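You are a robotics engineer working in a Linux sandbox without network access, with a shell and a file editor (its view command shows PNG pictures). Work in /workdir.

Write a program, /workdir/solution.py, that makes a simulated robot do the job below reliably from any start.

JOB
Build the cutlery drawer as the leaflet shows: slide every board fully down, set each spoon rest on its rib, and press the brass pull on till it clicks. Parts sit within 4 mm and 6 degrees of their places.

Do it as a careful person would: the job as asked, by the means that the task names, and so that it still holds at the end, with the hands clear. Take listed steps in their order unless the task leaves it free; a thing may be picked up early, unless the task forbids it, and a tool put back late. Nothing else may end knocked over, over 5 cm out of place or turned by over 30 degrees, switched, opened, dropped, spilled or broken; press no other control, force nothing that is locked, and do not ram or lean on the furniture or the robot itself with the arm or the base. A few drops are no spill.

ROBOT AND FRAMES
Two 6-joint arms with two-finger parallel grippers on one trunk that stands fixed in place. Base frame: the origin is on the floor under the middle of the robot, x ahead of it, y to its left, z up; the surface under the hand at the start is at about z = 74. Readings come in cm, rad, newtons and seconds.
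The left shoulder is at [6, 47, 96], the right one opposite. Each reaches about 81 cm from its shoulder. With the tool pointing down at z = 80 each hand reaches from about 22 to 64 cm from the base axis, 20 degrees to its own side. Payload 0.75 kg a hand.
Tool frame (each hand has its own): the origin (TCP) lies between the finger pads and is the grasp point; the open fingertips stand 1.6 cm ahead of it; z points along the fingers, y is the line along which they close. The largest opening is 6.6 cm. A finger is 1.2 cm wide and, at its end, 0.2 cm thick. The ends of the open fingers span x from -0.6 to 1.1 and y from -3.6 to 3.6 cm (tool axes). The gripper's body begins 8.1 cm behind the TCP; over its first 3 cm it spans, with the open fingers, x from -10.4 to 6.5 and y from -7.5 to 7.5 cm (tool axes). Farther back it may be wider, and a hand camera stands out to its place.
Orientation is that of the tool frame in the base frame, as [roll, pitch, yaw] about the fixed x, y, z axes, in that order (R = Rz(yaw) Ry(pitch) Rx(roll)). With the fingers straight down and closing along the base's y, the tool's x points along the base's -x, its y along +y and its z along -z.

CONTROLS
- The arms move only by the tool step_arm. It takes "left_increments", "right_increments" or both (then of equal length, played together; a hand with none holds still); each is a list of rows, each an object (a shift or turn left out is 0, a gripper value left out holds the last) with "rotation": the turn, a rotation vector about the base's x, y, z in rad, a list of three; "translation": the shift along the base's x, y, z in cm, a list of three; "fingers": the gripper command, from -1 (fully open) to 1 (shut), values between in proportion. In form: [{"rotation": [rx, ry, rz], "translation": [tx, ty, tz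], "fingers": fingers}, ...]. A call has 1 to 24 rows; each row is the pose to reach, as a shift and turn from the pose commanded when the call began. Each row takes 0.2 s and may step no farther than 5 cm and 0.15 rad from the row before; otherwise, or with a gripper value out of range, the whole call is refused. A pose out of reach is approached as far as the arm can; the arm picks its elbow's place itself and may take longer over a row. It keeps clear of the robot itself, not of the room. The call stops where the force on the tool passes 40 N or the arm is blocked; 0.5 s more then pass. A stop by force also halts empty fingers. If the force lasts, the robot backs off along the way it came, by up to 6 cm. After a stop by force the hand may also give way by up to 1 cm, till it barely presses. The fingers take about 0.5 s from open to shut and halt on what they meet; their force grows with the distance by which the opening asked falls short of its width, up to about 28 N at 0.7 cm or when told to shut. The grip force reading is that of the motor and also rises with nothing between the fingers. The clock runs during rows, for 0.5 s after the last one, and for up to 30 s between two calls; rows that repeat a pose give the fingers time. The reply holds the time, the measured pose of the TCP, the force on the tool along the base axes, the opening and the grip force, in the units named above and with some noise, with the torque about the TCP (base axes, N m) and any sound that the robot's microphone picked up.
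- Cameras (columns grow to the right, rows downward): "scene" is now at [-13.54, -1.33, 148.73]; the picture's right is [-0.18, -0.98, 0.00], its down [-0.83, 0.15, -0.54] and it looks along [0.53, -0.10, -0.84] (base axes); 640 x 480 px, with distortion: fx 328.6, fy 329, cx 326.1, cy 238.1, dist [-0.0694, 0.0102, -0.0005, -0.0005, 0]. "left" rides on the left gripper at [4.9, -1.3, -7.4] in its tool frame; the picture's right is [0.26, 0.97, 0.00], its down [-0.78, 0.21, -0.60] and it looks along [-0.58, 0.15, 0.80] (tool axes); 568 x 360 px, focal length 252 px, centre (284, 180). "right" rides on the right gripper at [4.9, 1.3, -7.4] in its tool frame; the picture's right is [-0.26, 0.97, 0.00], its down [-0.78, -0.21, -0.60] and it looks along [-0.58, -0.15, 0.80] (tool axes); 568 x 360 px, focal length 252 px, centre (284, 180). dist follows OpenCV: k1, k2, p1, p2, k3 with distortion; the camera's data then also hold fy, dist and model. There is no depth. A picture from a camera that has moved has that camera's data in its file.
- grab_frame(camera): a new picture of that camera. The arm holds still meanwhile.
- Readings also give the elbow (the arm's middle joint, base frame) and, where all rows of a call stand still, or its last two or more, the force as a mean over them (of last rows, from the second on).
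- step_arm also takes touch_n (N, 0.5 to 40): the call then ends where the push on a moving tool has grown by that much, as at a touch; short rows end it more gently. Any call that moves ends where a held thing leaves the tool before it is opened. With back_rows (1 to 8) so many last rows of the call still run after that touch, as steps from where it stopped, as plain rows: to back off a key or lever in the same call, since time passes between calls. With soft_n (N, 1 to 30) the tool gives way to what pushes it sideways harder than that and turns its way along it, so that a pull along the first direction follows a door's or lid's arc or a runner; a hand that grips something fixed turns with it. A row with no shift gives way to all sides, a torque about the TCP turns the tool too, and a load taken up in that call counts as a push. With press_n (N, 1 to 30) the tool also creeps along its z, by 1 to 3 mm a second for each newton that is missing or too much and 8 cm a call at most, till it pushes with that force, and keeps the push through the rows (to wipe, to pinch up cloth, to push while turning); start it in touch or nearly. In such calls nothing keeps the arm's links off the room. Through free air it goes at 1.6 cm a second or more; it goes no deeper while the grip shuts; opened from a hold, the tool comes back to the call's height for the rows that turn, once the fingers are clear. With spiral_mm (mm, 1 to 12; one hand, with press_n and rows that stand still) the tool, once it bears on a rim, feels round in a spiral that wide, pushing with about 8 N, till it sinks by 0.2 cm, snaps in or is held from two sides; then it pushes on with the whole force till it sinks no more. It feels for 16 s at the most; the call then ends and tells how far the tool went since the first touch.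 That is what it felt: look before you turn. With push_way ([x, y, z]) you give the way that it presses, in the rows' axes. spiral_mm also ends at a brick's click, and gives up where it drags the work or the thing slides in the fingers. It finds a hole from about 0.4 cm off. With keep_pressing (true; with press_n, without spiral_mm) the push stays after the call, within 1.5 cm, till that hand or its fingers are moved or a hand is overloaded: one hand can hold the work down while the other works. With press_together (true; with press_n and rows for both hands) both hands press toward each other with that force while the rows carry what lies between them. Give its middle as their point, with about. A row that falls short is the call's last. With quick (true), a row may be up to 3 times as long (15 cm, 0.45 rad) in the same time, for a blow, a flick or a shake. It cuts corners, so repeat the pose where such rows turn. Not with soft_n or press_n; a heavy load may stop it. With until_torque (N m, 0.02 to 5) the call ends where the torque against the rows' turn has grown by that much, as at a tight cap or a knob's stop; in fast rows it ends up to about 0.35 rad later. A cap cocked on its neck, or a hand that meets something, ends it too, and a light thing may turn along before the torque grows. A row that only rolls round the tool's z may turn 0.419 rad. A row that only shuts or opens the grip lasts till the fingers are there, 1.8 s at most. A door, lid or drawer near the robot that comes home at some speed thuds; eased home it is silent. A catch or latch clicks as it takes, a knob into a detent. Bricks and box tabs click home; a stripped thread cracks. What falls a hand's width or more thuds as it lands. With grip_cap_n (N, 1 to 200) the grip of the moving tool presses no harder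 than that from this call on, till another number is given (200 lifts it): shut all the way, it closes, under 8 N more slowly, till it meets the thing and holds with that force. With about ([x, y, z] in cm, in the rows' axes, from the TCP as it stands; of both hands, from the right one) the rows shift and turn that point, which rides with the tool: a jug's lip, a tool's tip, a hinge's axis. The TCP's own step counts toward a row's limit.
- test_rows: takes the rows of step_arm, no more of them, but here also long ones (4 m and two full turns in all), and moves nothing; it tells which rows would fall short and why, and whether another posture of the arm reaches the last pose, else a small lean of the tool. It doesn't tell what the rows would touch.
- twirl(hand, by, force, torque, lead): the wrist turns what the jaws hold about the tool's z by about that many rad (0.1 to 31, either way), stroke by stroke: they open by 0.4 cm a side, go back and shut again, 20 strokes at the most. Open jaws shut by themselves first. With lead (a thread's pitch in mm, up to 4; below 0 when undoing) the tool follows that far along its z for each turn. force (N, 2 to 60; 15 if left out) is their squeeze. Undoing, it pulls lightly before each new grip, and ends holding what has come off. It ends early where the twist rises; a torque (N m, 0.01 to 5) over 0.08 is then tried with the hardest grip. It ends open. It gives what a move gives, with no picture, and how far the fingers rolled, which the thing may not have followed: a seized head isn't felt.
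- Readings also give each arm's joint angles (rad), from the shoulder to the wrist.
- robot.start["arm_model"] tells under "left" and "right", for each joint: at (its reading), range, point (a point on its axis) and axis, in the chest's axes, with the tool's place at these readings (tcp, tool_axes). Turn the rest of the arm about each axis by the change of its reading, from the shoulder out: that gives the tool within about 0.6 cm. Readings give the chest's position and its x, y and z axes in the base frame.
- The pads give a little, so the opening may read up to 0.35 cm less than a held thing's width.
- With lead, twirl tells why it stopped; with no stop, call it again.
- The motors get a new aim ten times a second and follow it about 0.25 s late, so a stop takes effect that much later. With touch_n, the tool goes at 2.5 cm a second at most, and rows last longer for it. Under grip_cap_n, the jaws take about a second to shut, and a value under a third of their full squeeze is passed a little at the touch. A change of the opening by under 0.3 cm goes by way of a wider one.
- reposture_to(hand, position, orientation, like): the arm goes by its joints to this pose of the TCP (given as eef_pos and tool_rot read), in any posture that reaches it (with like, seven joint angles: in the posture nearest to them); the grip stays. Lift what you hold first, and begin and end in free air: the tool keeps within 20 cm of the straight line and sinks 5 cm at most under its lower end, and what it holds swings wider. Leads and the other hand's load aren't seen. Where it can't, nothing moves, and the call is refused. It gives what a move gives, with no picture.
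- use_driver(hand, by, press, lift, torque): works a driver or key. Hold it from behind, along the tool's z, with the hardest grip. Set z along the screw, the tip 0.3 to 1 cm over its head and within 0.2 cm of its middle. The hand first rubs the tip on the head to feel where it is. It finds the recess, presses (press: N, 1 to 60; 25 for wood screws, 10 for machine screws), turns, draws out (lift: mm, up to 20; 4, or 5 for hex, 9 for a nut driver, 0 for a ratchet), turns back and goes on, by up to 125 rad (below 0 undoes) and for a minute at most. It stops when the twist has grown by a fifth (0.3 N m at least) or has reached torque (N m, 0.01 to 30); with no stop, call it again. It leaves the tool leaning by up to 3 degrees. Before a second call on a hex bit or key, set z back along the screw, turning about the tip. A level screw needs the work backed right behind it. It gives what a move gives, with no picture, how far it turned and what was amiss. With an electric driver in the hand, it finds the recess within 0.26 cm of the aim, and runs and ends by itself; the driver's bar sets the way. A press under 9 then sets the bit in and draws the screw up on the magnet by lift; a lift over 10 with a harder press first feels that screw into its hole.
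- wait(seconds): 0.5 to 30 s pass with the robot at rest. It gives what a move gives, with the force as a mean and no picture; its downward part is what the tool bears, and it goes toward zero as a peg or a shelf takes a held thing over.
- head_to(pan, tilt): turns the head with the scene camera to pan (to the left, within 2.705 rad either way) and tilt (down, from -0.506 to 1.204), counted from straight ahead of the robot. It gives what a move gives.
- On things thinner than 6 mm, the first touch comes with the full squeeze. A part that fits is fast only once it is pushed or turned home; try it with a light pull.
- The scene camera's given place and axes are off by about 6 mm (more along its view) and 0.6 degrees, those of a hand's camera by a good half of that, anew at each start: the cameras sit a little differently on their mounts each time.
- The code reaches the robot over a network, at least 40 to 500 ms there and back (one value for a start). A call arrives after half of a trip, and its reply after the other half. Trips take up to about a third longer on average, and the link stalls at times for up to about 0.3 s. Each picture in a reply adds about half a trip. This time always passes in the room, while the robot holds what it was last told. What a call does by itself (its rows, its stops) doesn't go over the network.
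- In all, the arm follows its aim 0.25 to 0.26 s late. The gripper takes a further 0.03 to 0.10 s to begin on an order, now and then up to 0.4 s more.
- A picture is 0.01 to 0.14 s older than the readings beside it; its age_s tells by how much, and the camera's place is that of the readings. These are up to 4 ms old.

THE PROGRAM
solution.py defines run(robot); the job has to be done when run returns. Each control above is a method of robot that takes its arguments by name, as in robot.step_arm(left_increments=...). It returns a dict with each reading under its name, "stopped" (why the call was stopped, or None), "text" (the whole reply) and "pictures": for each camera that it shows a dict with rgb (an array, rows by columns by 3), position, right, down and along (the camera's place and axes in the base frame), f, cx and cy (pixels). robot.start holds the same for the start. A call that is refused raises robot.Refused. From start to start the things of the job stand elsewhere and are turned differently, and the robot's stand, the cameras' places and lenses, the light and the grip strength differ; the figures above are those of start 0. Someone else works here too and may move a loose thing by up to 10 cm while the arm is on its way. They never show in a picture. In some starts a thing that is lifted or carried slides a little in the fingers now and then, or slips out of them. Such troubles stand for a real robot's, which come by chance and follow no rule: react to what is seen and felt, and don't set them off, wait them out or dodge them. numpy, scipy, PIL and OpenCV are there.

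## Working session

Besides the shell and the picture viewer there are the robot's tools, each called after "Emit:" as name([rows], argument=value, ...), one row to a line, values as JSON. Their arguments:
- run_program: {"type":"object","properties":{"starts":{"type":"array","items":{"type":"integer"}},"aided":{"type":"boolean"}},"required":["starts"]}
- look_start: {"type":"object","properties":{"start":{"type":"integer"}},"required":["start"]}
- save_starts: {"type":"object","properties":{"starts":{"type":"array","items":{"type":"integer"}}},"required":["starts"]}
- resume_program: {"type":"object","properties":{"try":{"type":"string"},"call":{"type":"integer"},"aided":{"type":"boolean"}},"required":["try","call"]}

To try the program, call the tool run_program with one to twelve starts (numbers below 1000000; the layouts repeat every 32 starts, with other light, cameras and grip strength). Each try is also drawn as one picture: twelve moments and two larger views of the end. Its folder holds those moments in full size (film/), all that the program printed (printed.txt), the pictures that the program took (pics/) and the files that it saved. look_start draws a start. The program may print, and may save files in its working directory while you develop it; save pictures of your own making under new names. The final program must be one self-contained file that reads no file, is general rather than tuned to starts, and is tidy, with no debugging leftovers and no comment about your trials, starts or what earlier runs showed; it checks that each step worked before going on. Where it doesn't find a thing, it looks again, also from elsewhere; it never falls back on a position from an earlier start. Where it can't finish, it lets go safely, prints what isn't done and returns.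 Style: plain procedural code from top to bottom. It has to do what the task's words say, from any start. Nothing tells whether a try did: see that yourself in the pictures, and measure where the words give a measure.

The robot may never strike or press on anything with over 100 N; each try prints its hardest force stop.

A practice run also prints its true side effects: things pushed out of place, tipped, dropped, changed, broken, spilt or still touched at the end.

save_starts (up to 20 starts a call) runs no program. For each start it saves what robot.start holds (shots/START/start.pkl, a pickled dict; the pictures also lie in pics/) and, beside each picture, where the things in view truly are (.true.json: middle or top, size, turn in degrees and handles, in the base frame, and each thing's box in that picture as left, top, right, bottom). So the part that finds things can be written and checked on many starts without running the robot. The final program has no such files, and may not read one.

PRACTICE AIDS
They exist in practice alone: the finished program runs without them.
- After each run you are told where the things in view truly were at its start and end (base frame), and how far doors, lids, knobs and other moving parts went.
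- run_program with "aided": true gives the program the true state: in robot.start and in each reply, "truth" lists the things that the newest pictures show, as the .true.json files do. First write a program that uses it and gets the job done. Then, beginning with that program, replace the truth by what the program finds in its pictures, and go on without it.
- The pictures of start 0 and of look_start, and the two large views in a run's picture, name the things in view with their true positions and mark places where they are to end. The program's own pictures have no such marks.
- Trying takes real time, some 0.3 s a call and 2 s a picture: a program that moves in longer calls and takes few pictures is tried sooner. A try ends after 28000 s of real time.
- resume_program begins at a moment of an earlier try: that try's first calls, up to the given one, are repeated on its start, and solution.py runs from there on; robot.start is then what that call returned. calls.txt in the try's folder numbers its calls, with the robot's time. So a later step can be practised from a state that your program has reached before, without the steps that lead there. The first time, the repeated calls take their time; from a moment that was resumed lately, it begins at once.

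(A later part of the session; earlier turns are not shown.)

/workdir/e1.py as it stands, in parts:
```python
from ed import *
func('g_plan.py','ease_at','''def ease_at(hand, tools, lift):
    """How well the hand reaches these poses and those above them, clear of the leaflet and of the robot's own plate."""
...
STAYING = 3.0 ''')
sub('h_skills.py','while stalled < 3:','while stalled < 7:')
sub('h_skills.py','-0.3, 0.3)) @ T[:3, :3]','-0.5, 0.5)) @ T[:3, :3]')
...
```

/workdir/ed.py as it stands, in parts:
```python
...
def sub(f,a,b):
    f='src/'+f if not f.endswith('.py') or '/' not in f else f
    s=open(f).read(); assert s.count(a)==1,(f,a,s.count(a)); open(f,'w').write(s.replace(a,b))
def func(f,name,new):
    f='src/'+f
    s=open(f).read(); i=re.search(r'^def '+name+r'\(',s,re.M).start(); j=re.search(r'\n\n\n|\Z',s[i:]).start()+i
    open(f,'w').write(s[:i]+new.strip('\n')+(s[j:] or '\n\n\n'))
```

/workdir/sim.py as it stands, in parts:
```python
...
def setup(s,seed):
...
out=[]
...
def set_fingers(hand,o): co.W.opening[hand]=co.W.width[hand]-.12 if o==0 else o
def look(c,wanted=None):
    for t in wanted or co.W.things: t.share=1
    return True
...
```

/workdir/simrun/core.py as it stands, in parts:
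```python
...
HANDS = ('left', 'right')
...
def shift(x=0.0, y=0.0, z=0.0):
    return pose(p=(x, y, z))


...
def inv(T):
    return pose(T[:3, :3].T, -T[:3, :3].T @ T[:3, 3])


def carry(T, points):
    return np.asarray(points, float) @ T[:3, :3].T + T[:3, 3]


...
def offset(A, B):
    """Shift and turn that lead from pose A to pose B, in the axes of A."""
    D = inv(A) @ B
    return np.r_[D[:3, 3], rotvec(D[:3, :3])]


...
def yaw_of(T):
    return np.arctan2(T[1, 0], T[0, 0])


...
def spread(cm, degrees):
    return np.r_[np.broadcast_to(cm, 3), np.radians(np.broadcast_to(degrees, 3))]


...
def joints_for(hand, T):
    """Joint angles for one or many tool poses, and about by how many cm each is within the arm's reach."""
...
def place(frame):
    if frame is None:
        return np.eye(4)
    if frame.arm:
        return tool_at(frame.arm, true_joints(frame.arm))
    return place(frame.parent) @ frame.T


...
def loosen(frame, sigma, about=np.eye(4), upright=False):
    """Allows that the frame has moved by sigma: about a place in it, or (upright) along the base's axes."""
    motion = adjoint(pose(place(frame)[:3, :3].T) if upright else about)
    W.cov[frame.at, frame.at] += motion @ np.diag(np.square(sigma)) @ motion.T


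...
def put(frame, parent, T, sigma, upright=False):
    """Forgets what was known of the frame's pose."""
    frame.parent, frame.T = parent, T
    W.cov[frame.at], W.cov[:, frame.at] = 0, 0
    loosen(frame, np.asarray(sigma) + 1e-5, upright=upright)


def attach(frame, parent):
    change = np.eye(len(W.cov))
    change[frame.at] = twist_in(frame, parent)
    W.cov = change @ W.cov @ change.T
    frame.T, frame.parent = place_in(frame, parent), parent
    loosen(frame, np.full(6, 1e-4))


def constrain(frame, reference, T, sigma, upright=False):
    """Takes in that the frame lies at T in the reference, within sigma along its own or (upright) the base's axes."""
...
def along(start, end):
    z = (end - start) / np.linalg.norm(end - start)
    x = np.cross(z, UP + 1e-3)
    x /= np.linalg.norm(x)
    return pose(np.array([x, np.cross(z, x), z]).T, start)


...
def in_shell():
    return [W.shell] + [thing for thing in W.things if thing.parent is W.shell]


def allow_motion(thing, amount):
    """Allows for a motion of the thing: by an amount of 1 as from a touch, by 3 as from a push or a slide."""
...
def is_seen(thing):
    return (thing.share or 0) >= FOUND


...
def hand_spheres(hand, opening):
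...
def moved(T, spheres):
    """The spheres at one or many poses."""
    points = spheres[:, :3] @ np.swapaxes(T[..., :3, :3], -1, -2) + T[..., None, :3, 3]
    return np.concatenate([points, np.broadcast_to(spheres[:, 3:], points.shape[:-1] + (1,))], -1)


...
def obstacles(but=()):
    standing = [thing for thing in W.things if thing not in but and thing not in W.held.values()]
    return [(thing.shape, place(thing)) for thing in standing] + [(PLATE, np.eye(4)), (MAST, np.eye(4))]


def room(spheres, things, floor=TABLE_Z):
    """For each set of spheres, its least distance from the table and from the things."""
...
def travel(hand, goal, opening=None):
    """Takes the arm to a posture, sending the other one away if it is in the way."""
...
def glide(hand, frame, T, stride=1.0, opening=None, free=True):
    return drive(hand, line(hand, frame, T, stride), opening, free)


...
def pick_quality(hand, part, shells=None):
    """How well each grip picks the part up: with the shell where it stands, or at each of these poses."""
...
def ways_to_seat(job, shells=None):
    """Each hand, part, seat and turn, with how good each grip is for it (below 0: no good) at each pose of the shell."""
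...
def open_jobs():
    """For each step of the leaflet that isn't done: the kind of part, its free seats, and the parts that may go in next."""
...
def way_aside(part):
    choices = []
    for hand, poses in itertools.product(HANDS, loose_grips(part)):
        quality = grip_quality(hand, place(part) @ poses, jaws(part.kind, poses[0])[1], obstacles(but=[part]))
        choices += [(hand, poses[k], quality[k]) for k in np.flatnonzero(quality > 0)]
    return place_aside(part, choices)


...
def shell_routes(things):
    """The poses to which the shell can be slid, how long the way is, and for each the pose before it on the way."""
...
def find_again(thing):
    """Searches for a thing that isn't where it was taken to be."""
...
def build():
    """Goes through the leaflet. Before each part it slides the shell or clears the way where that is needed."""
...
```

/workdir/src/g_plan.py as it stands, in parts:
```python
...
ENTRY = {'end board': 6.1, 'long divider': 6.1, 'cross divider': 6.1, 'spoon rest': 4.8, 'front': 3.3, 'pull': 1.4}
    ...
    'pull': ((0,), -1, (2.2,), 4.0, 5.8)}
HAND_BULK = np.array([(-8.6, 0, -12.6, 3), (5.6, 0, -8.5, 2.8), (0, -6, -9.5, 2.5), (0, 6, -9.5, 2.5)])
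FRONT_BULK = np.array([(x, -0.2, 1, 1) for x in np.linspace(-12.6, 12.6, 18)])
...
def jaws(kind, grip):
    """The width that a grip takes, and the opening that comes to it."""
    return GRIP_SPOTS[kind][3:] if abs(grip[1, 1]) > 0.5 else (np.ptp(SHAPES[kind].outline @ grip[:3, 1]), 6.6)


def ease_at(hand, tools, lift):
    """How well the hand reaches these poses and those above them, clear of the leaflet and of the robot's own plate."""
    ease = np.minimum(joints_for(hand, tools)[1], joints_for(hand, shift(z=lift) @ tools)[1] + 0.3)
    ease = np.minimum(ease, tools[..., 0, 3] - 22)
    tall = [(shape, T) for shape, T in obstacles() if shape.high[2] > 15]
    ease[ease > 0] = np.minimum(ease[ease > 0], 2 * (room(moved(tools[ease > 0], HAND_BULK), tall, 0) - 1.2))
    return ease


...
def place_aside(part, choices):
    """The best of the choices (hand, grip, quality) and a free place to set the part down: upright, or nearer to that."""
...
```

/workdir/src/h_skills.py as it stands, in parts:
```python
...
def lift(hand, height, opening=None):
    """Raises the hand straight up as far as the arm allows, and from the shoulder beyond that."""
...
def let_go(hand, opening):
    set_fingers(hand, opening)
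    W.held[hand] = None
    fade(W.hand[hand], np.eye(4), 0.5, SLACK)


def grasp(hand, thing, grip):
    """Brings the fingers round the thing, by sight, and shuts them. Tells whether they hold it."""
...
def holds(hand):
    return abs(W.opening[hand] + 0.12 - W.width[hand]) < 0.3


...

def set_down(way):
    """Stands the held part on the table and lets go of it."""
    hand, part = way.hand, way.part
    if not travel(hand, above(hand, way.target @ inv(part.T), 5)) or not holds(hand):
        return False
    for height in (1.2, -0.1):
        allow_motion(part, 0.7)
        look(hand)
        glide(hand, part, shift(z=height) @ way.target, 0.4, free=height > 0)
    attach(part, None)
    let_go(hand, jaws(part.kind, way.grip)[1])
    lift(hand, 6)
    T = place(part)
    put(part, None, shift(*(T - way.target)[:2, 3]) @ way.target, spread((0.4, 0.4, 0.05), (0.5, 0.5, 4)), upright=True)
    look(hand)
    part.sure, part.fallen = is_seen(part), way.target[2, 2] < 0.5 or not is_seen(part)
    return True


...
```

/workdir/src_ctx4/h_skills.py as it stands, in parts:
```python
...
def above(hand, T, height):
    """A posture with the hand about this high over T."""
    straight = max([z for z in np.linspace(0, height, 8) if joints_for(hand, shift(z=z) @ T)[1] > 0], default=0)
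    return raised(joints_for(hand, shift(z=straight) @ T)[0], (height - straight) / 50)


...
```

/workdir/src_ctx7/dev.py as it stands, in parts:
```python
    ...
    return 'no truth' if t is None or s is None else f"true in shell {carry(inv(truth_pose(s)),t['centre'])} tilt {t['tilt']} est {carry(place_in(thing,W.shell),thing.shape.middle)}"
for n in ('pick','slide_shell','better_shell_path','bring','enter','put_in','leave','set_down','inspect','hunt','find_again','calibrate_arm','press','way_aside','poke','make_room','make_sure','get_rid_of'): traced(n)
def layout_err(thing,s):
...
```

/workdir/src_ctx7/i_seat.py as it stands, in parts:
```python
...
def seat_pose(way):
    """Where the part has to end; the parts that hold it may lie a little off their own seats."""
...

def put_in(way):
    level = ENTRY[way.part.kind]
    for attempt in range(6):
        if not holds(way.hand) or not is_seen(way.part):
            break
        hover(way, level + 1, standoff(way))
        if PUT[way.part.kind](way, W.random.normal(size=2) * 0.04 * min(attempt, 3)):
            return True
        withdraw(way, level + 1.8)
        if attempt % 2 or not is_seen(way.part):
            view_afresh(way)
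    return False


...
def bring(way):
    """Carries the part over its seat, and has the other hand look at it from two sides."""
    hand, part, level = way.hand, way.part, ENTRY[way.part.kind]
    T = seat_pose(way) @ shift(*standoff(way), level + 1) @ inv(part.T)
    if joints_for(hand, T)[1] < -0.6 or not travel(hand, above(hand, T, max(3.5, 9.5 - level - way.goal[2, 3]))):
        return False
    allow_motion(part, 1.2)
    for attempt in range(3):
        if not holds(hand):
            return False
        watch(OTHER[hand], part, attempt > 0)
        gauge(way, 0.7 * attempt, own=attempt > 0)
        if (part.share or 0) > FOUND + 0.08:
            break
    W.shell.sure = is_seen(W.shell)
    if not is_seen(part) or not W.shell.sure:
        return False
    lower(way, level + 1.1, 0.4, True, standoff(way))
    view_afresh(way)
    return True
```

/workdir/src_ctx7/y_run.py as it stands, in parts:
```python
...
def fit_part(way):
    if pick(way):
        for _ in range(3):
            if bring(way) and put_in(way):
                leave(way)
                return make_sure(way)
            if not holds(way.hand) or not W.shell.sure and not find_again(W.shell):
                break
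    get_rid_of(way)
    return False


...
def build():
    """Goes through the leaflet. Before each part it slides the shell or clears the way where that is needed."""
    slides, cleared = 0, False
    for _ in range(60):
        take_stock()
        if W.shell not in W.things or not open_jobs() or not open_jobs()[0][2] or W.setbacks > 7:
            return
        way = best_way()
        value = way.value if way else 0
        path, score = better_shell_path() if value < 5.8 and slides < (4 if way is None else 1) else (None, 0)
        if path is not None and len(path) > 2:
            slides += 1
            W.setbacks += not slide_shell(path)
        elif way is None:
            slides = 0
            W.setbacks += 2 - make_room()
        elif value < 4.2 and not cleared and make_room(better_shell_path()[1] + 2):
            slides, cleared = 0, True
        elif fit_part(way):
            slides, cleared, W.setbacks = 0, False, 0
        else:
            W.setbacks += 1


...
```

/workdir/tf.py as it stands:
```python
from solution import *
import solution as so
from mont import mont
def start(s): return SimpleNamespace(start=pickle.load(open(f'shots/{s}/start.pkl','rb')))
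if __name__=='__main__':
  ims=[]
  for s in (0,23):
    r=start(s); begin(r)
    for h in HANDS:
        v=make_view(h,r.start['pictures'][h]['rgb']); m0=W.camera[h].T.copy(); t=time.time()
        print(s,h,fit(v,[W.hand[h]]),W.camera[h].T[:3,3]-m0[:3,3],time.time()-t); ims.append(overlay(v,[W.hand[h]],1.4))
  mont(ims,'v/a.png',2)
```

```bash
cd /workdir; cat > t5.py <<'E'
from sim import *
for s in (5,18):
    W=setup(s,s); out.clear(); co.build(); print(out)
    p=[t for t in W.things if t.kind=='pull'][0]
    print('pull',co.place(p)[:3,3],np.degrees(yaw_of(co.place(p))),'shell',co.place(W.shell)[:2,3])
    for h in HANDS: print(h,co.pick_quality(h,p).round(1))
    for w in co.ways_to_seat(co.open_jobs()[0]): print(w.hand,w.values)
    poses,length,before=co.shell_routes(co.obstacles(but=co.in_shell())[:-2]); print(np.isfinite(length).sum(), co.way_aside(p))
E
OMP_NUM_THREADS=1 python t5.py
```

```text
['', '', 'El6.9', '', '<25:43,-5,152>', '', '', 'El6.9', '', '', 'Ll6.4', '', '', 'Ll6.3', '', '', 'Ll5.8', '', '', 'Cr6.8', '', '', 'Cr6.8', '', '', 'rr7.0', '', '', 'rr6.6', '', '<11:39,-8,107>', '', '', 'rr7.0', '', '', 'rr7.0', '', '', 'Fr5.1', 'room!!', 'room!!', 'room!!', 'room!!']
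pull [ 25.58 -16.39  74.  ] -101.00000000000004 shell [39.   -7.69]
left [[ -3.8  -3.7  -3.1  -4.1  -6.   -8.8 -11.5 -14.2 -16.7  -3.8  -3.7  -3.1  -4.1  -6.   -8.8 -11.5 -14.2 -16.7]]
right [[-3.8 -3.7 -3.2 -2.8 -2.8 -3.2 -0.5 -0.8 -7.2 -3.8 -3.7 -3.2 -2.8 -2.8 -3.2 -0.5 -0.8 -7.2]]
394 None
['', '', 'El6.9', '', '<23:43,-3,155>', '', '', 'El6.9', '', '', 'Ll6.5', '', '', 'Ll6.3', '', '', 'Ll5.8', '', '', 'Cr6.8', '', '<12:37,-7,105>', '', '', 'Cr5.3', '', '', 'rr7.0', '', '', 'rr7.0', '', '', 'rr6.9', '', '', 'rr6.1', '', '<12:44,-7,155>', '', '', 'Fr6.9', 'room!!', 'room!!', 'room!!', 'room!!']
pull [ 27.19 -28.1   74.2 ] -96.00000000000004 shell [44.3  -7.49]
left [[ -7.   -9.4 -12.  -14.9 -17.8 -20.7 -23.6 -26.3 -28.9  -7.   -9.4 -12.  -14.9 -17.8 -20.7 -23.6 -26.3 -28.9]]
right [[-1.7 -1.5 -1.1 -0.8 -0.8 -1.3 -2.  -3.1 -4.1 -1.7 -1.5 -1.1 -0.8 -0.8 -1.3 -2.  -3.1 -4.1]]
1260 None
```

```bash
cd /workdir; cat > e2.py <<'E'
from ed import *
sub('g_plan.py','(5.6, 0, -8.5, 2.8), (0, -6, -9.5, 2.5), (0, 6, -9.5, 2.5)])','(5.6, 0, -8.8, 2.4), (0, -5.8, -9.8, 2.1), (0, 5.8, -9.8, 2.1)])')
sub('g_plan.py','2 * (room(moved(tools[ease > 0], HAND_BULK), tall, 0) - 1.2))','2 * (room(moved(tools[ease > 0], HAND_BULK), tall, 0) - 0.7))')
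func('h_skills.py','pick','''def take_up(way):
    """Lifts the part that the fingers have shut on. Tells whether it has come along."""
    hand, part = way.hand, way.part
    rise = 8.5 - carry(part.T, part.shape.outline)[:, 2].min() if part.parent is W.shell else 5
    attach(part, W.hand[hand])
    W.held[hand] = part
    lift(hand, rise)
    loosen(part, spread((0.12, 0.4, 0.12), (4, 2, 3)), way.grip)
    closing = np.abs(way.grip[:3, 1]) > 0.5
    constrain(part, W.hand[hand], inv(way.grip), spread(np.where(closing, 0.1, 3), np.where(closing, 30, 0.8)))
    look(hand)
    return holds(hand)


def pick(way):
    return grasp(way.hand, way.part, way.grip) and take_up(way)
''')
func('h_skills.py','set_down','''def stand(way, opening):
    """Stands the held part on the table and opens the fingers so far."""
    hand, part = way.hand, way.part
    if not travel(hand, above(hand, way.target @ inv(part.T), 5)) or not holds(hand):
        return False
    for height in (1.2, -0.1):
        allow_motion(part, 0.7)
        look(hand)
        glide(hand, part, shift(z=height) @ way.target, 0.4, free=height > 0)
    attach(part, None)
    let_go(hand, opening)
    put(part, None, shift(*(place(part) - way.target)[:2, 3]) @ way.target, spread((0.4, 0.4, 0.05), (0.5, 0.5, 4)), upright=True)
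    return True


def set_down(way):
    if not stand(way, jaws(way.part.kind, way.grip)[1]):
        return False
    lift(way.hand, 6)
    look(way.hand)
    way.part.sure, way.part.fallen = is_seen(way.part), way.target[2, 2] < 0.5 or not is_seen(way.part)
    return True


def regrip(way):
    """Takes a part anew that has shifted in the fingers; meanwhile it stands on the table between them."""
    hand, part = way.hand, way.part
    aside = place_aside(part, [(hand, inv(part.T), 4)])
    if aside and stand(aside, W.width[hand] + 0.6):
        glide(hand, W.hand[hand], place(part) @ way.grip, 0.4)
        set_fingers(hand, 0)
        take_up(way)
    return holds(hand)
''')
sub('i_seat.py','''def put_in(way):
    level = ENTRY[way.part.kind]
    for attempt in range(6):
        if not holds(way.hand) or not is_seen(way.part):
            break''','''def grip_will_do(way):
    """Whether the hand can take the part all the way to its seat, as it now lies in the fingers."""
    tool = seat_pose(way) @ inv(way.part.T)
    spheres = moved(tool, hand_spheres(way.hand, W.opening[way.hand]))
    return ease_at(way.hand, tool[None], ENTRY[way.part.kind] + 1)[0] > -0.7 and room(spheres[None], obstacles())[0] > -0.25


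def put_in(way):
    level = ENTRY[way.part.kind]
    for attempt in range(6):
        if not holds(way.hand) or not is_seen(way.part) or not grip_will_do(way):
            break''')
sub('i_seat.py',"    if joints_for(hand, T)[1] < -0.6 or not travel(","    if not grip_will_do(way) or not travel(")
sub('y_run.py','''            if not holds(way.hand) or not W.shell.sure and not find_again(W.shell):
                break
''','''            if not holds(way.hand) or not W.shell.sure and not find_again(W.shell):
                break
            if np.linalg.norm(offset(inv(way.part.T), way.grip) / spread(0.8, 8)) > 1 and not regrip(way):
                break
''')
sub('y_run.py','''        value = way.value if way else 0
''','''        value = way.value if way else 0
        if way and way.part.kind == 'front':
            value = min(value, max([later.values.max() for later in ways_to_seat(open_jobs()[1])], default=0))
''')
E
python e2.py; sed -i "s/'make_sure','get_rid_of')/'make_sure','get_rid_of','regrip')/" src/dev.py; ./mk.sh; (OMP_NUM_THREADS=1 python sim.py 5 23 37 55 1 3 > s0.txt 2>&1 &) ; OMP_NUM_THREADS=1 python sim.py 18 50 22 8 15 > s1.txt 2>&1; sleep 45; cat s0.txt s1.txt
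```

```text
5 OK El6.9 <25:43,-5,152> El6.9 Ll6.4 Ll6.3 Ll5.8 Cr6.8 Cr6.8 rr7.0 rr6.6 <11:39,-8,107> rr7.0 rr7.0 aside(P) <11:45,-7,152> Fr7.0 Pr7.0 28s
23 OK El6.9 <6:40,-4,-124> room!! El3.4 Ll6.9 <8:34,-7,-89> Ll6.6 Ll6.4 Cr6.8 Cr5.3 rr7.0 rr6.9 rr5.4 aside(r) <3:32,-8,-89> rr5.0 <3:34,-6,-89> Fr7.0 Pr7.0 59s
37 OK El6.9 <25:43,-5,152> El6.9 Ll6.4 Ll6.3 Ll5.8 Cr6.8 Cr6.8 rr7.0 rr6.6 <11:39,-8,107> rr7.0 rr7.0 aside(P) <16:46,-5,177> Fr7.0 Pr7.0 28s
18 OK El6.9 <23:43,-3,155> El6.9 Ll6.5 Ll6.3 Ll5.8 Cr6.8 <36:40,-10,-20> Cr5.3 rr7.0 rr7.0 rr6.9 rr6.1 Fr6.5 Pr6.3 11s
50 OK El6.9 <25:43,-5,145> El6.9 Ll6.4 Ll6.3 Ll5.8 Cr6.8 <35:41,-9,-25> Cr5.3 rr7.0 rr7.0 rr6.9 rr6.1 Fr6.5 Pr6.4 12s
22 OK El6.9 <27:43,-6,138> El6.9 Ll6.3 Ll6.1 Ll5.8 Cr6.8 <30:38,-5,-2> Cr4.8 rr7.0 rr7.0 rr7.0 rr7.0 <10:41,-3,-42> Fr6.9 Pr6.9 13s
8 OK El6.7 <31:44,-4,-60> El6.9 Ll6.3 Ll6.3 Ll6.3 Cr6.8 <35:39,-9,110> Cr5.3 rr7.0 rr7.0 rr6.1 aside(r) rr7.1 Fr5.7 Pr5.8 22s
15 OK El6.9 <6:37,4,3> El5.1 Ll7.0 Ll7.0 Ll6.6 Cr6.3 room!! Cr3.9 rr7.0 rr7.0 rr6.3 <51:64,-24,108> rr7.0 <9:58,-18,143> Fr7.0 Pr7.0 39s
```

Emit:
run_program(starts=[133,134,137,140,145,149,154,155,157,136,146,151], aided=true)

```text
start 133: the program ran to its end; ended at 1625 s after 775 calls; force stops 0; side effects: none; picture: runs/033_start133/film.png
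truly, at the start (base frame, cm): drawer shell middle [47.0, -2.7, 77.5], turned -88.0 degrees; grooved end board middle [39.5, 36.5, 77.6], turned -90.0 degrees; grooved end board middle [39.5, 32.5, 77.6], turned -90.0 degrees; long divider middle [39.5, 28.5, 77.0], turned 0.0 degrees; long divider middle [39.5, 24.7, 77.0], turned 0.0 degrees; long divider middle [39.5, 20.9, 77.0], turned 0.0 degrees; cross divider middle [42.5, -30.0, 77.0], turned -90.0 degrees; cross divider middle [42.5, -33.8, 77.0], turned -90.0 degrees; spoon rest middle [28.8, -42.3, 75.3], turned 178.0 degrees; spoon rest middle [40.8, -45.5, 75.3], turned -9.0 degrees; spoon rest middle [47.0, -59.2, 75.3], turned -96.0 degrees; spoon rest middle [47.0, -43.7, 75.3], turned 28.0 degrees; drawer front middle [56.5, -43.1, 78.2], turned -179.0 degrees; edge pull middle [24.5, -16.2, 74.8], turned 169.0 degrees; drawer leaflet middle [73.8, -9.4, 87.3], turned -94.0 degrees
truly, at the end (base frame, cm): drawer shell middle [41.0, -2.9, 77.5], turned -70.0 degrees; grooved end board middle [35.5, 12.1, 77.9], turned -70.0 degrees; grooved end board middle [46.3, -17.2, 77.9], turned 110.0 degrees; long divider middle [40.9, -2.5, 77.3], turned -70.0 degrees; long divider middle [46.0, -0.6, 77.3], turned -70.0 degrees; long divider middle [35.8, -4.4, 77.3], turned -70.0 degrees; cross divider middle [42.3, -6.5, 77.3], turned -70.0 degrees; cross divider middle [44.3, -11.6, 77.3], turned -70.0 degrees; spoon rest middle [30.2, 3.2, 76.2], turned -70.0 degrees; spoon rest middle [35.3, 5.0, 76.2], turned -70.0 degrees; spoon rest middle [45.5, 8.7, 76.2], turned -70.0 degrees; spoon rest middle [40.4, 6.8, 76.2], turned 110.0 degrees; drawer front middle [47.1, -19.8, 78.3], turned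 -70.0 degrees; edge pull middle [47.6, -21.2, 81.6], turned -70.0 degrees
The drawer is built.

start 134: the program ran to its end; ended at 1776 s after 819 calls; force stops 0; side effects: none; picture: runs/033_start134/film.png
truly, at the start (base frame, cm): drawer shell middle [40.7, 2.2, 77.5], turned -172.0 degrees; grooved end board middle [39.5, 36.5, 77.6], turned -90.0 degrees; grooved end board middle [39.5, 32.5, 77.6], turned -90.0 degrees; long divider middle [39.5, 28.5, 77.0], turned 0.0 degrees; long divider middle [39.5, 24.7, 77.0], turned 0.0 degrees; long divider middle [39.5, 20.9, 77.0], turned 0.0 degrees; cross divider middle [42.5, -30.0, 77.0], turned -90.0 degrees; cross divider middle [42.5, -33.8, 77.0], turned -90.0 degrees; spoon rest middle [52.1, -44.0, 75.3], turned -125.0 degrees; spoon rest middle [30.8, -17.4, 75.3], turned -114.0 degrees; spoon rest middle [43.3, -51.7, 75.3], turned -172.0 degrees; spoon rest middle [62.6, -41.9, 75.3], turned -134.0 degrees; drawer front middle [42.5, -38.5, 78.8], turned -90.0 degrees; edge pull middle [47.5, -21.5, 74.8], turned 104.0 degrees
truly, at the end (base frame, cm): drawer shell middle [43.4, -1.2, 77.5], turned 167.0 degrees; grooved end board middle [28.5, 2.1, 77.9], turned -13.0 degrees; grooved end board middle [58.9, -4.9, 77.9], turned 167.0 degrees; long divider middle [45.0, 3.9, 77.3], turned 167.0 degrees; long divider middle [43.8, -1.4, 77.3], turned 167.0 degrees; long divider middle [42.6, -6.8, 77.3], turned 167.0 degrees; cross divider middle [39.7, -0.5, 77.3], turned 167.0 degrees; cross divider middle [34.3, 0.8, 77.3], turned 167.0 degrees; spoon rest middle [51.9, -6.0, 76.2], turned -12.0 degrees; spoon rest middle [54.4, 4.5, 76.2], turned 167.0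 degrees; spoon rest middle [53.2, -0.7, 76.2], turned 167.0 degrees; spoon rest middle [50.7, -11.3, 76.2], turned 167.0 degrees; drawer front middle [25.9, 2.8, 78.3], turned 167.0 degrees; edge pull middle [24.5, 3.2, 81.6], turned 167.0 degrees
The drawer is built.

start 137: the program ran to its end; ended at 1975 s after 949 calls; force stops 0; side effects: none; picture: runs/033_start137/film.png
truly, at the start (base frame, cm): drawer shell middle [42.6, -2.9, 77.5], turned -115.0 degrees; grooved end board middle [39.5, 36.5, 77.6], turned -90.0 degrees; grooved end board middle [39.5, 32.5, 77.6], turned -90.0 degrees; long divider middle [39.5, 28.5, 77.0], turned 0.0 degrees; long divider middle [39.5, 24.7, 77.0], turned 0.0 degrees; long divider middle [39.5, 20.9, 77.0], turned 0.0 degrees; cross divider middle [42.5, -30.0, 77.0], turned -90.0 degrees; cross divider middle [42.5, -33.8, 77.0], turned -90.0 degrees; spoon rest middle [33.0, -55.6, 75.3], turned 45.0 degrees; spoon rest middle [36.1, -46.3, 75.3], turned -84.0 degrees; spoon rest middle [51.0, -43.2, 75.3], turned 70.0 degrees; spoon rest middle [49.1, -55.3, 75.3], turned 57.0 degrees; drawer front middle [42.5, -38.5, 78.8], turned -90.0 degrees; edge pull middle [28.9, -44.3, 74.8], turned 49.0 degrees; drawer leaflet middle [76.0, 1.0, 87.3], turned -95.0 degrees
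truly, at the end (base frame, cm): drawer shell middle [40.0, -9.1, 77.5], turned -19.0 degrees; grooved end board middle [24.9, -4.1, 77.9], turned -19.0 degrees; grooved end board middle [54.4, -14.1, 77.9], turned 161.0 degrees; long divider middle [37.9, -14.2, 77.3], turned -19.0 degrees; long divider middle [39.6, -9.1, 77.3], turned -19.0 degrees; long divider middle [41.4, -3.9, 77.3], turned -19.0 degrees; cross divider middle [43.6, -10.4, 77.3], turned -19.0 degrees; cross divider middle [48.8, -12.2, 77.3], turned -19.0 degrees; spoon rest middle [30.2, -8.7, 76.2], turned 161.0 degrees; spoon rest middle [31.9, -3.7, 76.2], turned -19.0 degrees; spoon rest middle [33.8, 1.6, 76.2], turned -19.0 degrees; spoon rest middle [28.4, -13.8, 76.2], turned 161.0 degrees; drawer front middle [57.0, -14.9, 78.3], turned -19.0 degrees; edge pull middle [58.4, -15.4, 81.6], turned -19.0 degrees
The drawer is built.

start 140: the program ran to its end; ended at 2616 s after 1550 calls; force stops 0; side effects: none; picture: runs/033_start140/film.png
truly, at the start (base frame, cm): drawer shell middle [45.7, -9.8, 77.5], turned -84.0 degrees; grooved end board middle [39.5, 36.5, 77.6], turned -90.0 degrees; grooved end board middle [39.5, 32.5, 77.6], turned -90.0 degrees; long divider middle [39.5, 28.5, 77.0], turned 0.0 degrees; long divider middle [39.5, 24.7, 77.0], turned 0.0 degrees; long divider middle [39.5, 20.9, 77.0], turned 0.0 degrees; cross divider middle [42.5, -30.0, 77.0], turned -90.0 degrees; cross divider middle [42.5, -33.8, 77.0], turned -90.0 degrees; spoon rest middle [30.6, -48.0, 75.3], turned 2.0 degrees; spoon rest middle [56.7, -45.6, 75.3], turned -20.0 degrees; spoon rest middle [29.9, -39.0, 75.3], turned 62.0 degrees; spoon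 rest middle [68.2, -30.1, 75.3], turned -164.0 degrees; drawer front middle [35.6, -54.6, 78.2], turned -87.0 degrees; edge pull middle [27.1, -18.2, 74.8], turned -111.0 degrees; drawer leaflet middle [73.8, 7.7, 87.3], turned -92.0 degrees
truly, at the end (base frame, cm): drawer shell middle [36.1, -6.4, 77.5], turned -96.0 degrees; grooved end board middle [37.8, 9.5, 77.9], turned -96.0 degrees; grooved end board middle [34.4, -21.5, 77.9], turned 84.0 degrees; long divider middle [30.7, -5.4, 77.3], turned -96.0 degrees; long divider middle [36.1, -6.1, 77.3], turned -96.0 degrees; long divider middle [41.5, -6.7, 77.3], turned -96.0 degrees; cross divider middle [35.0, -15.7, 77.3], turned 84.0 degrees; cross divider middle [35.6, -10.2, 77.3], turned -96.0 degrees; spoon rest middle [34.5, 3.2, 76.2], turned -96.0 degrees; spoon rest middle [39.9, 2.6, 76.2], turned 84.0 degrees; spoon rest middle [45.3, 2.0, 76.2], turned 84.0 degrees; spoon rest middle [29.0, 3.8, 76.2], turned -96.0 degrees; drawer front middle [34.2, -24.2, 78.3], turned -96.0 degrees; edge pull middle [34.0, -25.7, 81.6], turned -96.0 degrees
The drawer is built.

start 145: the program ran to its end; ended at 1873 s after 885 calls; force stops 0; side effects: none; picture: runs/033_start145/film.png
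truly, at the start (base frame, cm): drawer shell middle [44.2, -4.1, 77.5], turned 103.0 degrees; grooved end board middle [39.5, 36.5, 77.6], turned -90.0 degrees; grooved end board middle [39.5, 32.5, 77.6], turned -90.0 degrees; long divider middle [39.5, 28.5, 77.0], turned 0.0 degrees; long divider middle [39.5, 24.7, 77.0], turned 0.0 degrees; long divider middle [39.5, 20.9, 77.0], turned 0.0 degrees; cross divider middle [42.5, -30.0, 77.0], turned -90.0 degrees; cross divider middle [42.5, -33.8, 77.0], turned -90.0 degrees; spoon rest middle [33.7, -47.2, 75.3], turned 31.0 degrees; spoon rest middle [40.2, -46.8, 75.3], turned -35.0 degrees; spoon rest middle [65.0, -36.2, 75.3], turned 6.0 degrees; spoon rest middle [60.6, -45.6, 75.3], turned 163.0 degrees; drawer front middle [42.5, -38.5, 78.8], turned -90.0 degrees; edge pull middle [25.5, -33.0, 75.8], turned -90.0 degrees
truly, at the end (base frame, cm): drawer shell middle [45.3, -12.3, 77.5], turned 174.0 degrees; grooved end board middle [30.2, -10.8, 77.9], turned -6.0 degrees; grooved end board middle [61.2, -13.9, 77.9], turned 174.0 degrees; long divider middle [46.3, -7.0, 77.3], turned 174.0 degrees; long divider middle [45.7, -12.4, 77.3], turned 174.0 degrees; long divider middle [45.2, -17.8, 77.3], turned 174.0 degrees; cross divider middle [41.5, -12.0, 77.3], turned 174.0 degrees; cross divider middle [36.1, -11.4, 77.3], turned -6.0 degrees; spoon rest middle [55.5, -5.2, 76.2], turned -6.0 degrees; spoon rest middle [54.9, -10.7, 76.2], turned 174.0 degrees; spoon rest middle [70.9, -36.2, 75.3], turned -5.0 degrees; spoon rest middle [54.4, -16.1, 76.2], turned -6.0 degrees; drawer front middle [60.3, -48.6, 78.2], turned -167.0 degrees; edge pull middle [38.2, -55.7, 74.7], turned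 -149.0 degrees
Not done: 1 x spoon rest, 1 x front, 1 x pull

start 149: the program ran to its end; ended at 1707 s after 797 calls; force stops 0; side effects: none; picture: runs/033_start149/film.png
truly, at the start (base frame, cm): drawer shell middle [46.1, -2.1, 77.5], turned -96.0 degrees; grooved end board middle [39.5, 36.5, 77.6], turned -90.0 degrees; grooved end board middle [39.5, 32.5, 77.6], turned -90.0 degrees; long divider middle [39.5, 28.5, 77.0], turned 0.0 degrees; long divider middle [39.5, 24.7, 77.0], turned 0.0 degrees; long divider middle [39.5, 20.9, 77.0], turned 0.0 degrees; cross divider middle [42.5, -30.0, 77.0], turned -90.0 degrees; cross divider middle [42.5, -33.8, 77.0], turned -90.0 degrees; spoon rest middle [43.1, -49.5, 75.3], turned -153.0 degrees; spoon rest middle [59.0, -28.3, 75.3], turned 62.0 degrees; spoon rest middle [30.8, -51.1, 75.3], turned 94.0 degrees; spoon rest middle [39.7, -23.8, 75.3], turned -85.0 degrees; drawer front middle [42.5, -38.5, 78.8], turned -90.0 degrees; edge pull middle [25.5, -33.0, 75.8], turned -90.0 degrees
truly, at the end (base frame, cm): drawer shell middle [40.4, -4.7, 77.5], turned -81.0 degrees; grooved end board middle [37.9, 11.1, 77.9], turned -81.0 degrees; grooved end board middle [42.7, -19.7, 77.9], turned 99.0 degrees; long divider middle [45.7, -3.4, 77.3], turned -81.0 degrees; long divider middle [40.3, -4.3, 77.3], turned -81.0 degrees; long divider middle [35.0, -5.1, 77.3], turned -81.0 degrees; cross divider middle [41.0, -8.4, 77.3], turned -81.0 degrees; cross divider middle [41.9, -13.9, 77.3], turned 99.0 degrees; spoon rest middle [31.0, 3.4, 76.2], turned -82.0 degrees; spoon rest middle [47.0, 5.8, 76.2], turned 99.0 degrees; spoon rest middle [41.7, 5.0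, 76.2], turned 99.0 degrees; spoon rest middle [36.3, 4.2, 76.2], turned -82.0 degrees; drawer front middle [43.1, -22.4, 78.3], turned -81.0 degrees; edge pull middle [43.3, -23.9, 81.6], turned -82.0 degrees
The drawer is built.

start 154: the program ran to its end; ended at 1459 s after 493 calls; force stops 0; side effects: none; picture: runs/033_start154/film.png
truly, at the start (base frame, cm): drawer shell middle [42.2, 7.0, 77.5], turned 180.0 degrees; grooved end board middle [39.5, 36.5, 77.6], turned -90.0 degrees; grooved end board middle [39.5, 32.5, 77.6], turned -90.0 degrees; long divider middle [39.5, 28.5, 77.0], turned 0.0 degrees; long divider middle [39.5, 24.7, 77.0], turned 0.0 degrees; long divider middle [39.5, 20.9, 77.0], turned 0.0 degrees; cross divider middle [42.5, -30.0, 77.0], turned -90.0 degrees; cross divider middle [42.5, -33.8, 77.0], turned -90.0 degrees; spoon rest middle [26.5, -11.6, 75.3], turned 13.0 degrees; spoon rest middle [37.4, -11.4, 75.3], turned 143.0 degrees; spoon rest middle [28.4, -24.4, 75.3], turned -119.0 degrees; spoon rest middle [66.6, -45.2, 75.3], turned -71.0 degrees; drawer front middle [60.0, -27.7, 78.2], turned -175.0 degrees; edge pull middle [25.0, -42.4, 74.8], turned -95.0 degrees
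truly, at the end (base frame, cm): drawer shell middle [38.9, 3.4, 77.5], turned 175.0 degrees; grooved end board middle [23.8, 4.9, 78.0], turned -5.0 degrees; grooved end board middle [54.3, 2.5, 78.5], turned 99.0 degrees; long divider middle [39.5, 28.5, 77.0], turned 0.0 degrees; long divider middle [39.5, 24.7, 77.0], turned 0.0 degrees; long divider middle [39.5, 20.9, 77.0], turned 0.0 degrees; cross divider middle [42.5, -30.0, 77.0], turned -90.0 degrees; cross divider middle [42.5, -33.8, 77.0], turned -90.0 degrees; spoon rest middle [51.0, -55.3, 75.3], turned 106.0 degrees; spoon rest middle [40.1, -57.0, 75.3], turned 134.0 degrees; spoon rest middle [61.7, -52.9, 75.3], turned -46.0 degrees; spoon rest middle [32.9, -50.7, 75.3], turned -30.0 degrees; drawer front middle [60.0, -27.7, 78.2], turned -175.0 degrees; edge pull middle [53.5, -46.8, 74.7], turned 105.0 degrees
Not done: 1 x end board, 3 x long divider, 2 x cross divider, 4 x spoon rest, 1 x front, 1 x pull

start 155: the program ran to its end; ended at 2151 s after 960 calls; force stops 0; side effects: none; picture: runs/033_start155/film.png
truly, at the start (base frame, cm): drawer shell middle [50.2, -3.8, 77.5], turned -92.0 degrees; grooved end board middle [49.5, 36.5, 77.6], turned -90.0 degrees; grooved end board middle [49.5, 32.5, 77.6], turned -90.0 degrees; long divider middle [49.5, 28.5, 77.0], turned 0.0 degrees; long divider middle [49.5, 24.7, 77.0], turned 0.0 degrees; long divider middle [49.5, 20.9, 77.0], turned 0.0 degrees; cross divider middle [52.5, -30.0, 77.0], turned -90.0 degrees; cross divider middle [52.5, -33.8, 77.0], turned -90.0 degrees; spoon rest middle [48.2, -53.3, 75.3], turned -92.0 degrees; spoon rest middle [58.6, -48.4, 75.3], turned -72.0 degrees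; spoon rest middle [68.4, -21.7, 75.3], turned 16.0 degrees; spoon rest middle [69.0, -55.0, 75.3], turned -137.0 degrees; drawer front middle [52.5, -38.5, 78.8], turned -90.0 degrees; edge pull middle [37.7, -25.6, 74.8], turned -88.0 degrees
truly, at the end (base frame, cm): drawer shell middle [48.1, -8.1, 77.5], turned 159.0 degrees; grooved end board middle [63.0, -13.8, 77.9], turned 159.0 degrees; grooved end board middle [33.9, -2.6, 77.9], turned -21.0 degrees; long divider middle [50.4, -3.1, 77.3], turned 159.0 degrees; long divider middle [48.5, -8.2, 77.3], turned 159.0 degrees; long divider middle [46.5, -13.3, 77.3], turned 159.0 degrees; cross divider middle [44.5, -6.7, 77.3], turned 159.0 degrees; cross divider middle [39.4, -4.7, 77.3], turned 159.0 degrees; spoon rest middle [59.8, -3.8, 76.2], turned 159.0 degrees; spoon rest middle [57.9, -8.8, 76.2], turned 159.0 degrees; spoon rest middle [53.9, -19.1, 76.2], turned 159.0 degrees; spoon rest middle [55.9, -13.9, 76.2], turned -21.0 degrees; drawer front middle [31.4, -1.5, 78.3], turned 159.0 degrees; edge pull middle [30.0, -0.9, 81.6], turned 159.0 degrees
The drawer is built.

start 157: the program ran to its end; ended at 1932 s after 895 calls; force stops 0; side effects: none; picture: runs/033_start157/film.png
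truly, at the start (base frame, cm): drawer shell middle [40.8, -7.0, 77.5], turned 113.0 degrees; grooved end board middle [39.5, 36.5, 77.6], turned -90.0 degrees; grooved end board middle [39.5, 32.5, 77.6], turned -90.0 degrees; long divider middle [39.5, 28.5, 77.0], turned 0.0 degrees; long divider middle [39.5, 24.7, 77.0], turned 0.0 degrees; long divider middle [39.5, 20.9, 77.0], turned 0.0 degrees; cross divider middle [42.5, -30.0, 77.0], turned -90.0 degrees; cross divider middle [42.5, -33.8, 77.0], turned -90.0 degrees; spoon rest middle [63.2, -25.3, 75.3], turned 175.0 degrees; spoon rest middle [58.3, -33.2, 75.3], turned -126.0 degrees; spoon rest middle [51.6, -53.5, 75.3], turned 32.0 degrees; spoon rest middle [34.1, -56.0, 75.3], turned 146.0 degrees; drawer front middle [42.5, -38.5, 78.8], turned -90.0 degrees; edge pull middle [25.5, -33.0, 75.8], turned -90.0 degrees; drawer leaflet middle [71.8, 5.5, 87.3], turned -84.0 degrees
truly, at the end (base frame, cm): drawer shell middle [44.5, -13.4, 77.5], turned 173.0 degrees; grooved end board middle [29.4, -11.5, 77.9], turned -7.0 degrees; grooved end board middle [60.3, -15.3, 77.9], turned 173.0 degrees; long divider middle [45.5, -8.0, 77.3], turned 173.0 degrees; long divider middle [44.8, -13.4, 77.3], turned 173.0 degrees; long divider middle [44.2, -18.8, 77.3], turned 173.0 degrees; cross divider middle [40.7, -12.9, 77.3], turned 173.0 degrees; cross divider middle [35.2, -12.2, 77.3], turned 173.0 degrees; spoon rest middle [52.8, -22.5, 76.2], turned -7.0 degrees; spoon rest middle [53.4, -17.2, 76.2], turned -7.0 degrees; spoon rest middle [54.1, -11.7, 76.2], turned -7.0 degrees; spoon rest middle [54.8, -6.3, 76.2], turned -7.0 degrees; drawer front middle [26.7, -11.2, 78.3],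 turned 173.0 degrees; edge pull middle [25.2, -11.0, 81.6], turned 172.0 degrees
The drawer is built.

start 136: the program ran to its end; ended at 1276 s after 590 calls; force stops 0; side effects: none; picture: runs/033_start136/film.png
truly, at the start (base frame, cm): drawer shell middle [51.3, -5.0, 77.5], turned 90.0 degrees; grooved end board middle [49.5, 36.5, 77.6], turned -90.0 degrees; grooved end board middle [49.5, 32.5, 77.6], turned -90.0 degrees; long divider middle [49.5, 28.5, 77.0], turned 0.0 degrees; long divider middle [49.5, 24.7, 77.0], turned 0.0 degrees; long divider middle [49.5, 20.9, 77.0], turned 0.0 degrees; cross divider middle [52.5, -30.0, 77.0], turned -90.0 degrees; cross divider middle [52.5, -33.8, 77.0], turned -90.0 degrees; spoon rest middle [67.0, -48.5, 75.3], turned -99.0 degrees; spoon rest middle [38.3, -49.6, 75.3], turned -63.0 degrees; spoon rest middle [59.9, -44.8, 75.3], turned 101.0 degrees; spoon rest middle [58.9, -54.9, 75.3], turned -152.0 degrees; drawer front middle [52.5, -38.5, 78.8], turned -90.0 degrees; edge pull middle [47.0, -46.6, 74.8], turned -1.0 degrees
truly, at the end (base frame, cm): drawer shell middle [40.2, -4.5, 77.5], turned -57.0 degrees; grooved end board middle [48.4, -17.2, 78.0], turned 123.0 degrees; grooved end board middle [36.6, 45.0, 77.0], turned -20.0 degrees; long divider middle [49.5, 28.5, 77.0], turned 0.0 degrees; long divider middle [49.5, 24.7, 77.0], turned 0.0 degrees; long divider middle [49.5, 20.9, 77.0], turned 0.0 degrees; cross divider middle [52.5, -30.0, 77.0], turned -90.0 degrees; cross divider middle [52.5, -33.8, 77.0], turned -90.0 degrees; spoon rest middle [67.0, -48.5, 75.3], turned -99.0 degrees; spoon rest middle [38.3, -49.6, 75.3], turned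 -63.0 degrees; spoon rest middle [46.0, -55.9, 75.3], turned 91.0 degrees; spoon rest middle [58.9, -54.9, 75.3], turned -152.0 degrees; drawer front middle [52.5, -38.5, 78.8], turned -90.0 degrees; edge pull middle [47.0, -46.6, 74.8], turned -1.0 degrees
Not done: 1 x end board, 3 x long divider, 2 x cross divider, 4 x spoon rest, 1 x front, 1 x pull

start 146: the program ran to its end; ended at 1146 s after 489 calls; force stops 0; side effects: none; picture: runs/033_start146/film.png
truly, at the start (base frame, cm): drawer shell middle [40.3, -3.5, 77.5], turned -95.0 degrees; grooved end board middle [39.5, 36.5, 77.6], turned -90.0 degrees; grooved end board middle [39.5, 32.5, 77.6], turned -90.0 degrees; long divider middle [39.5, 28.5, 77.0], turned 0.0 degrees; long divider middle [39.5, 24.7, 77.0], turned 0.0 degrees; long divider middle [39.5, 20.9, 77.0], turned 0.0 degrees; cross divider middle [42.5, -30.0, 77.0], turned -90.0 degrees; cross divider middle [42.5, -33.8, 77.0], turned -90.0 degrees; spoon rest middle [35.4, -49.1, 75.3], turned 175.0 degrees; spoon rest middle [63.2, -36.5, 75.3], turned -59.0 degrees; spoon rest middle [61.4, -25.5, 75.3], turned 102.0 degrees; spoon rest middle [42.9, -51.0, 75.3], turned 160.0 degrees; drawer front middle [42.5, -38.5, 78.8], turned -90.0 degrees; edge pull middle [26.2, -28.0, 75.0], turned 174.0 degrees; drawer leaflet middle [76.5, -5.9, 87.3], turned -87.0 degrees
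truly, at the end (base frame, cm): drawer shell middle [38.1, -7.4, 77.5], turned 108.0 degrees; grooved end board middle [43.1, -22.6, 77.9], turned 108.0 degrees; grooved end board middle [33.3, 7.0, 77.9], turned -72.0 degrees; long divider middle [43.4, -6.1, 77.3], turned 108.0 degrees; long divider middle [38.2, -7.8, 77.3], turned 108.0 degrees; long divider middle [33.0, -9.5, 77.3], turned 108.0 degrees; cross divider middle [36.9, -3.8, 77.3], turned 108.0 degrees; cross divider middle [42.5, -33.8, 77.0], turned -90.0 degrees; spoon rest middle [35.4, -49.1, 75.3], turned 175.0 degrees; spoon rest middle [63.2, -36.5, 75.3], turned -59.0 degrees; spoon rest middle [61.4, -25.5, 75.3], turned 102.0 degrees; spoon rest middle [42.9, -51.0, 75.3], turned 160.0 degrees; drawer front middle [42.5, -38.5, 78.8], turned -90.0 degrees; edge pull middle [26.2, -28.0, 75.0], turned 174.0 degrees
Not done: 1 x cross divider, 4 x spoon rest, 1 x front, 1 x pull

start 151: the program ran to its end; ended at 819 s after 263 calls; force stops 0; side effects: none; picture: runs/033_start151/film.png
truly, at the start (base frame, cm): drawer shell middle [36.4, -2.6, 77.5], turned -99.0 degrees; grooved end board middle [39.5, 36.5, 77.6], turned -90.0 degrees; grooved end board middle [39.5, 32.5, 77.6], turned -90.0 degrees; long divider middle [39.5, 28.5, 77.0], turned 0.0 degrees; long divider middle [39.5, 24.7, 77.0], turned 0.0 degrees; long divider middle [39.5, 20.9, 77.0], turned 0.0 degrees; cross divider middle [42.5, -30.0, 77.0], turned -90.0 degrees; cross divider middle [42.5, -33.8, 77.0], turned -90.0 degrees; spoon rest middle [34.7, -48.2, 75.3], turned 27.0 degrees; spoon rest middle [66.1, -33.3, 75.3], turned 159.0 degrees; spoon rest middle [39.6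, -58.7, 75.3], turned 109.0 degrees; spoon rest middle [56.1, -45.4, 75.3], turned 73.0 degrees; drawer front middle [42.5, -38.5, 78.8], turned -90.0 degrees; edge pull middle [25.5, -33.0, 75.8], turned -90.0 degrees; drawer leaflet middle [67.9, 2.1, 87.3], turned -95.0 degrees
truly, at the end (base frame, cm): drawer shell middle [36.4, -2.6, 77.5], turned -99.0 degrees; grooved end board middle [38.9, 13.1, 77.9], turned -99.0 degrees; grooved end board middle [39.5, 32.5, 77.6], turned -90.0 degrees; long divider middle [39.5, 28.5, 77.0], turned 0.0 degrees; long divider middle [39.5, 24.7, 77.0], turned 0.0 degrees; long divider middle [39.5, 20.9, 77.0], turned 0.0 degrees; cross divider middle [42.5, -30.0, 77.0], turned -90.0 degrees; cross divider middle [42.5, -33.8, 77.0], turned -90.0 degrees; spoon rest middle [41.6, -50.3, 75.3], turned 166.0 degrees; spoon rest middle [61.2, -55.8, 75.3], turned 91.0 degrees; spoon rest middle [31.1, -55.2, 75.3], turned 61.0 degrees; spoon rest middle [61.5, -45.5, 75.3], turned 136.0 degrees; drawer front middle [42.5, -38.5, 78.8], turned -90.0 degrees; edge pull middle [50.2, -56.3, 74.7], turned 166.0 degrees
Not done: 1 x end board, 3 x long divider, 2 x cross divider, 4 x spoon rest, 1 x front, 1 x pull
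```

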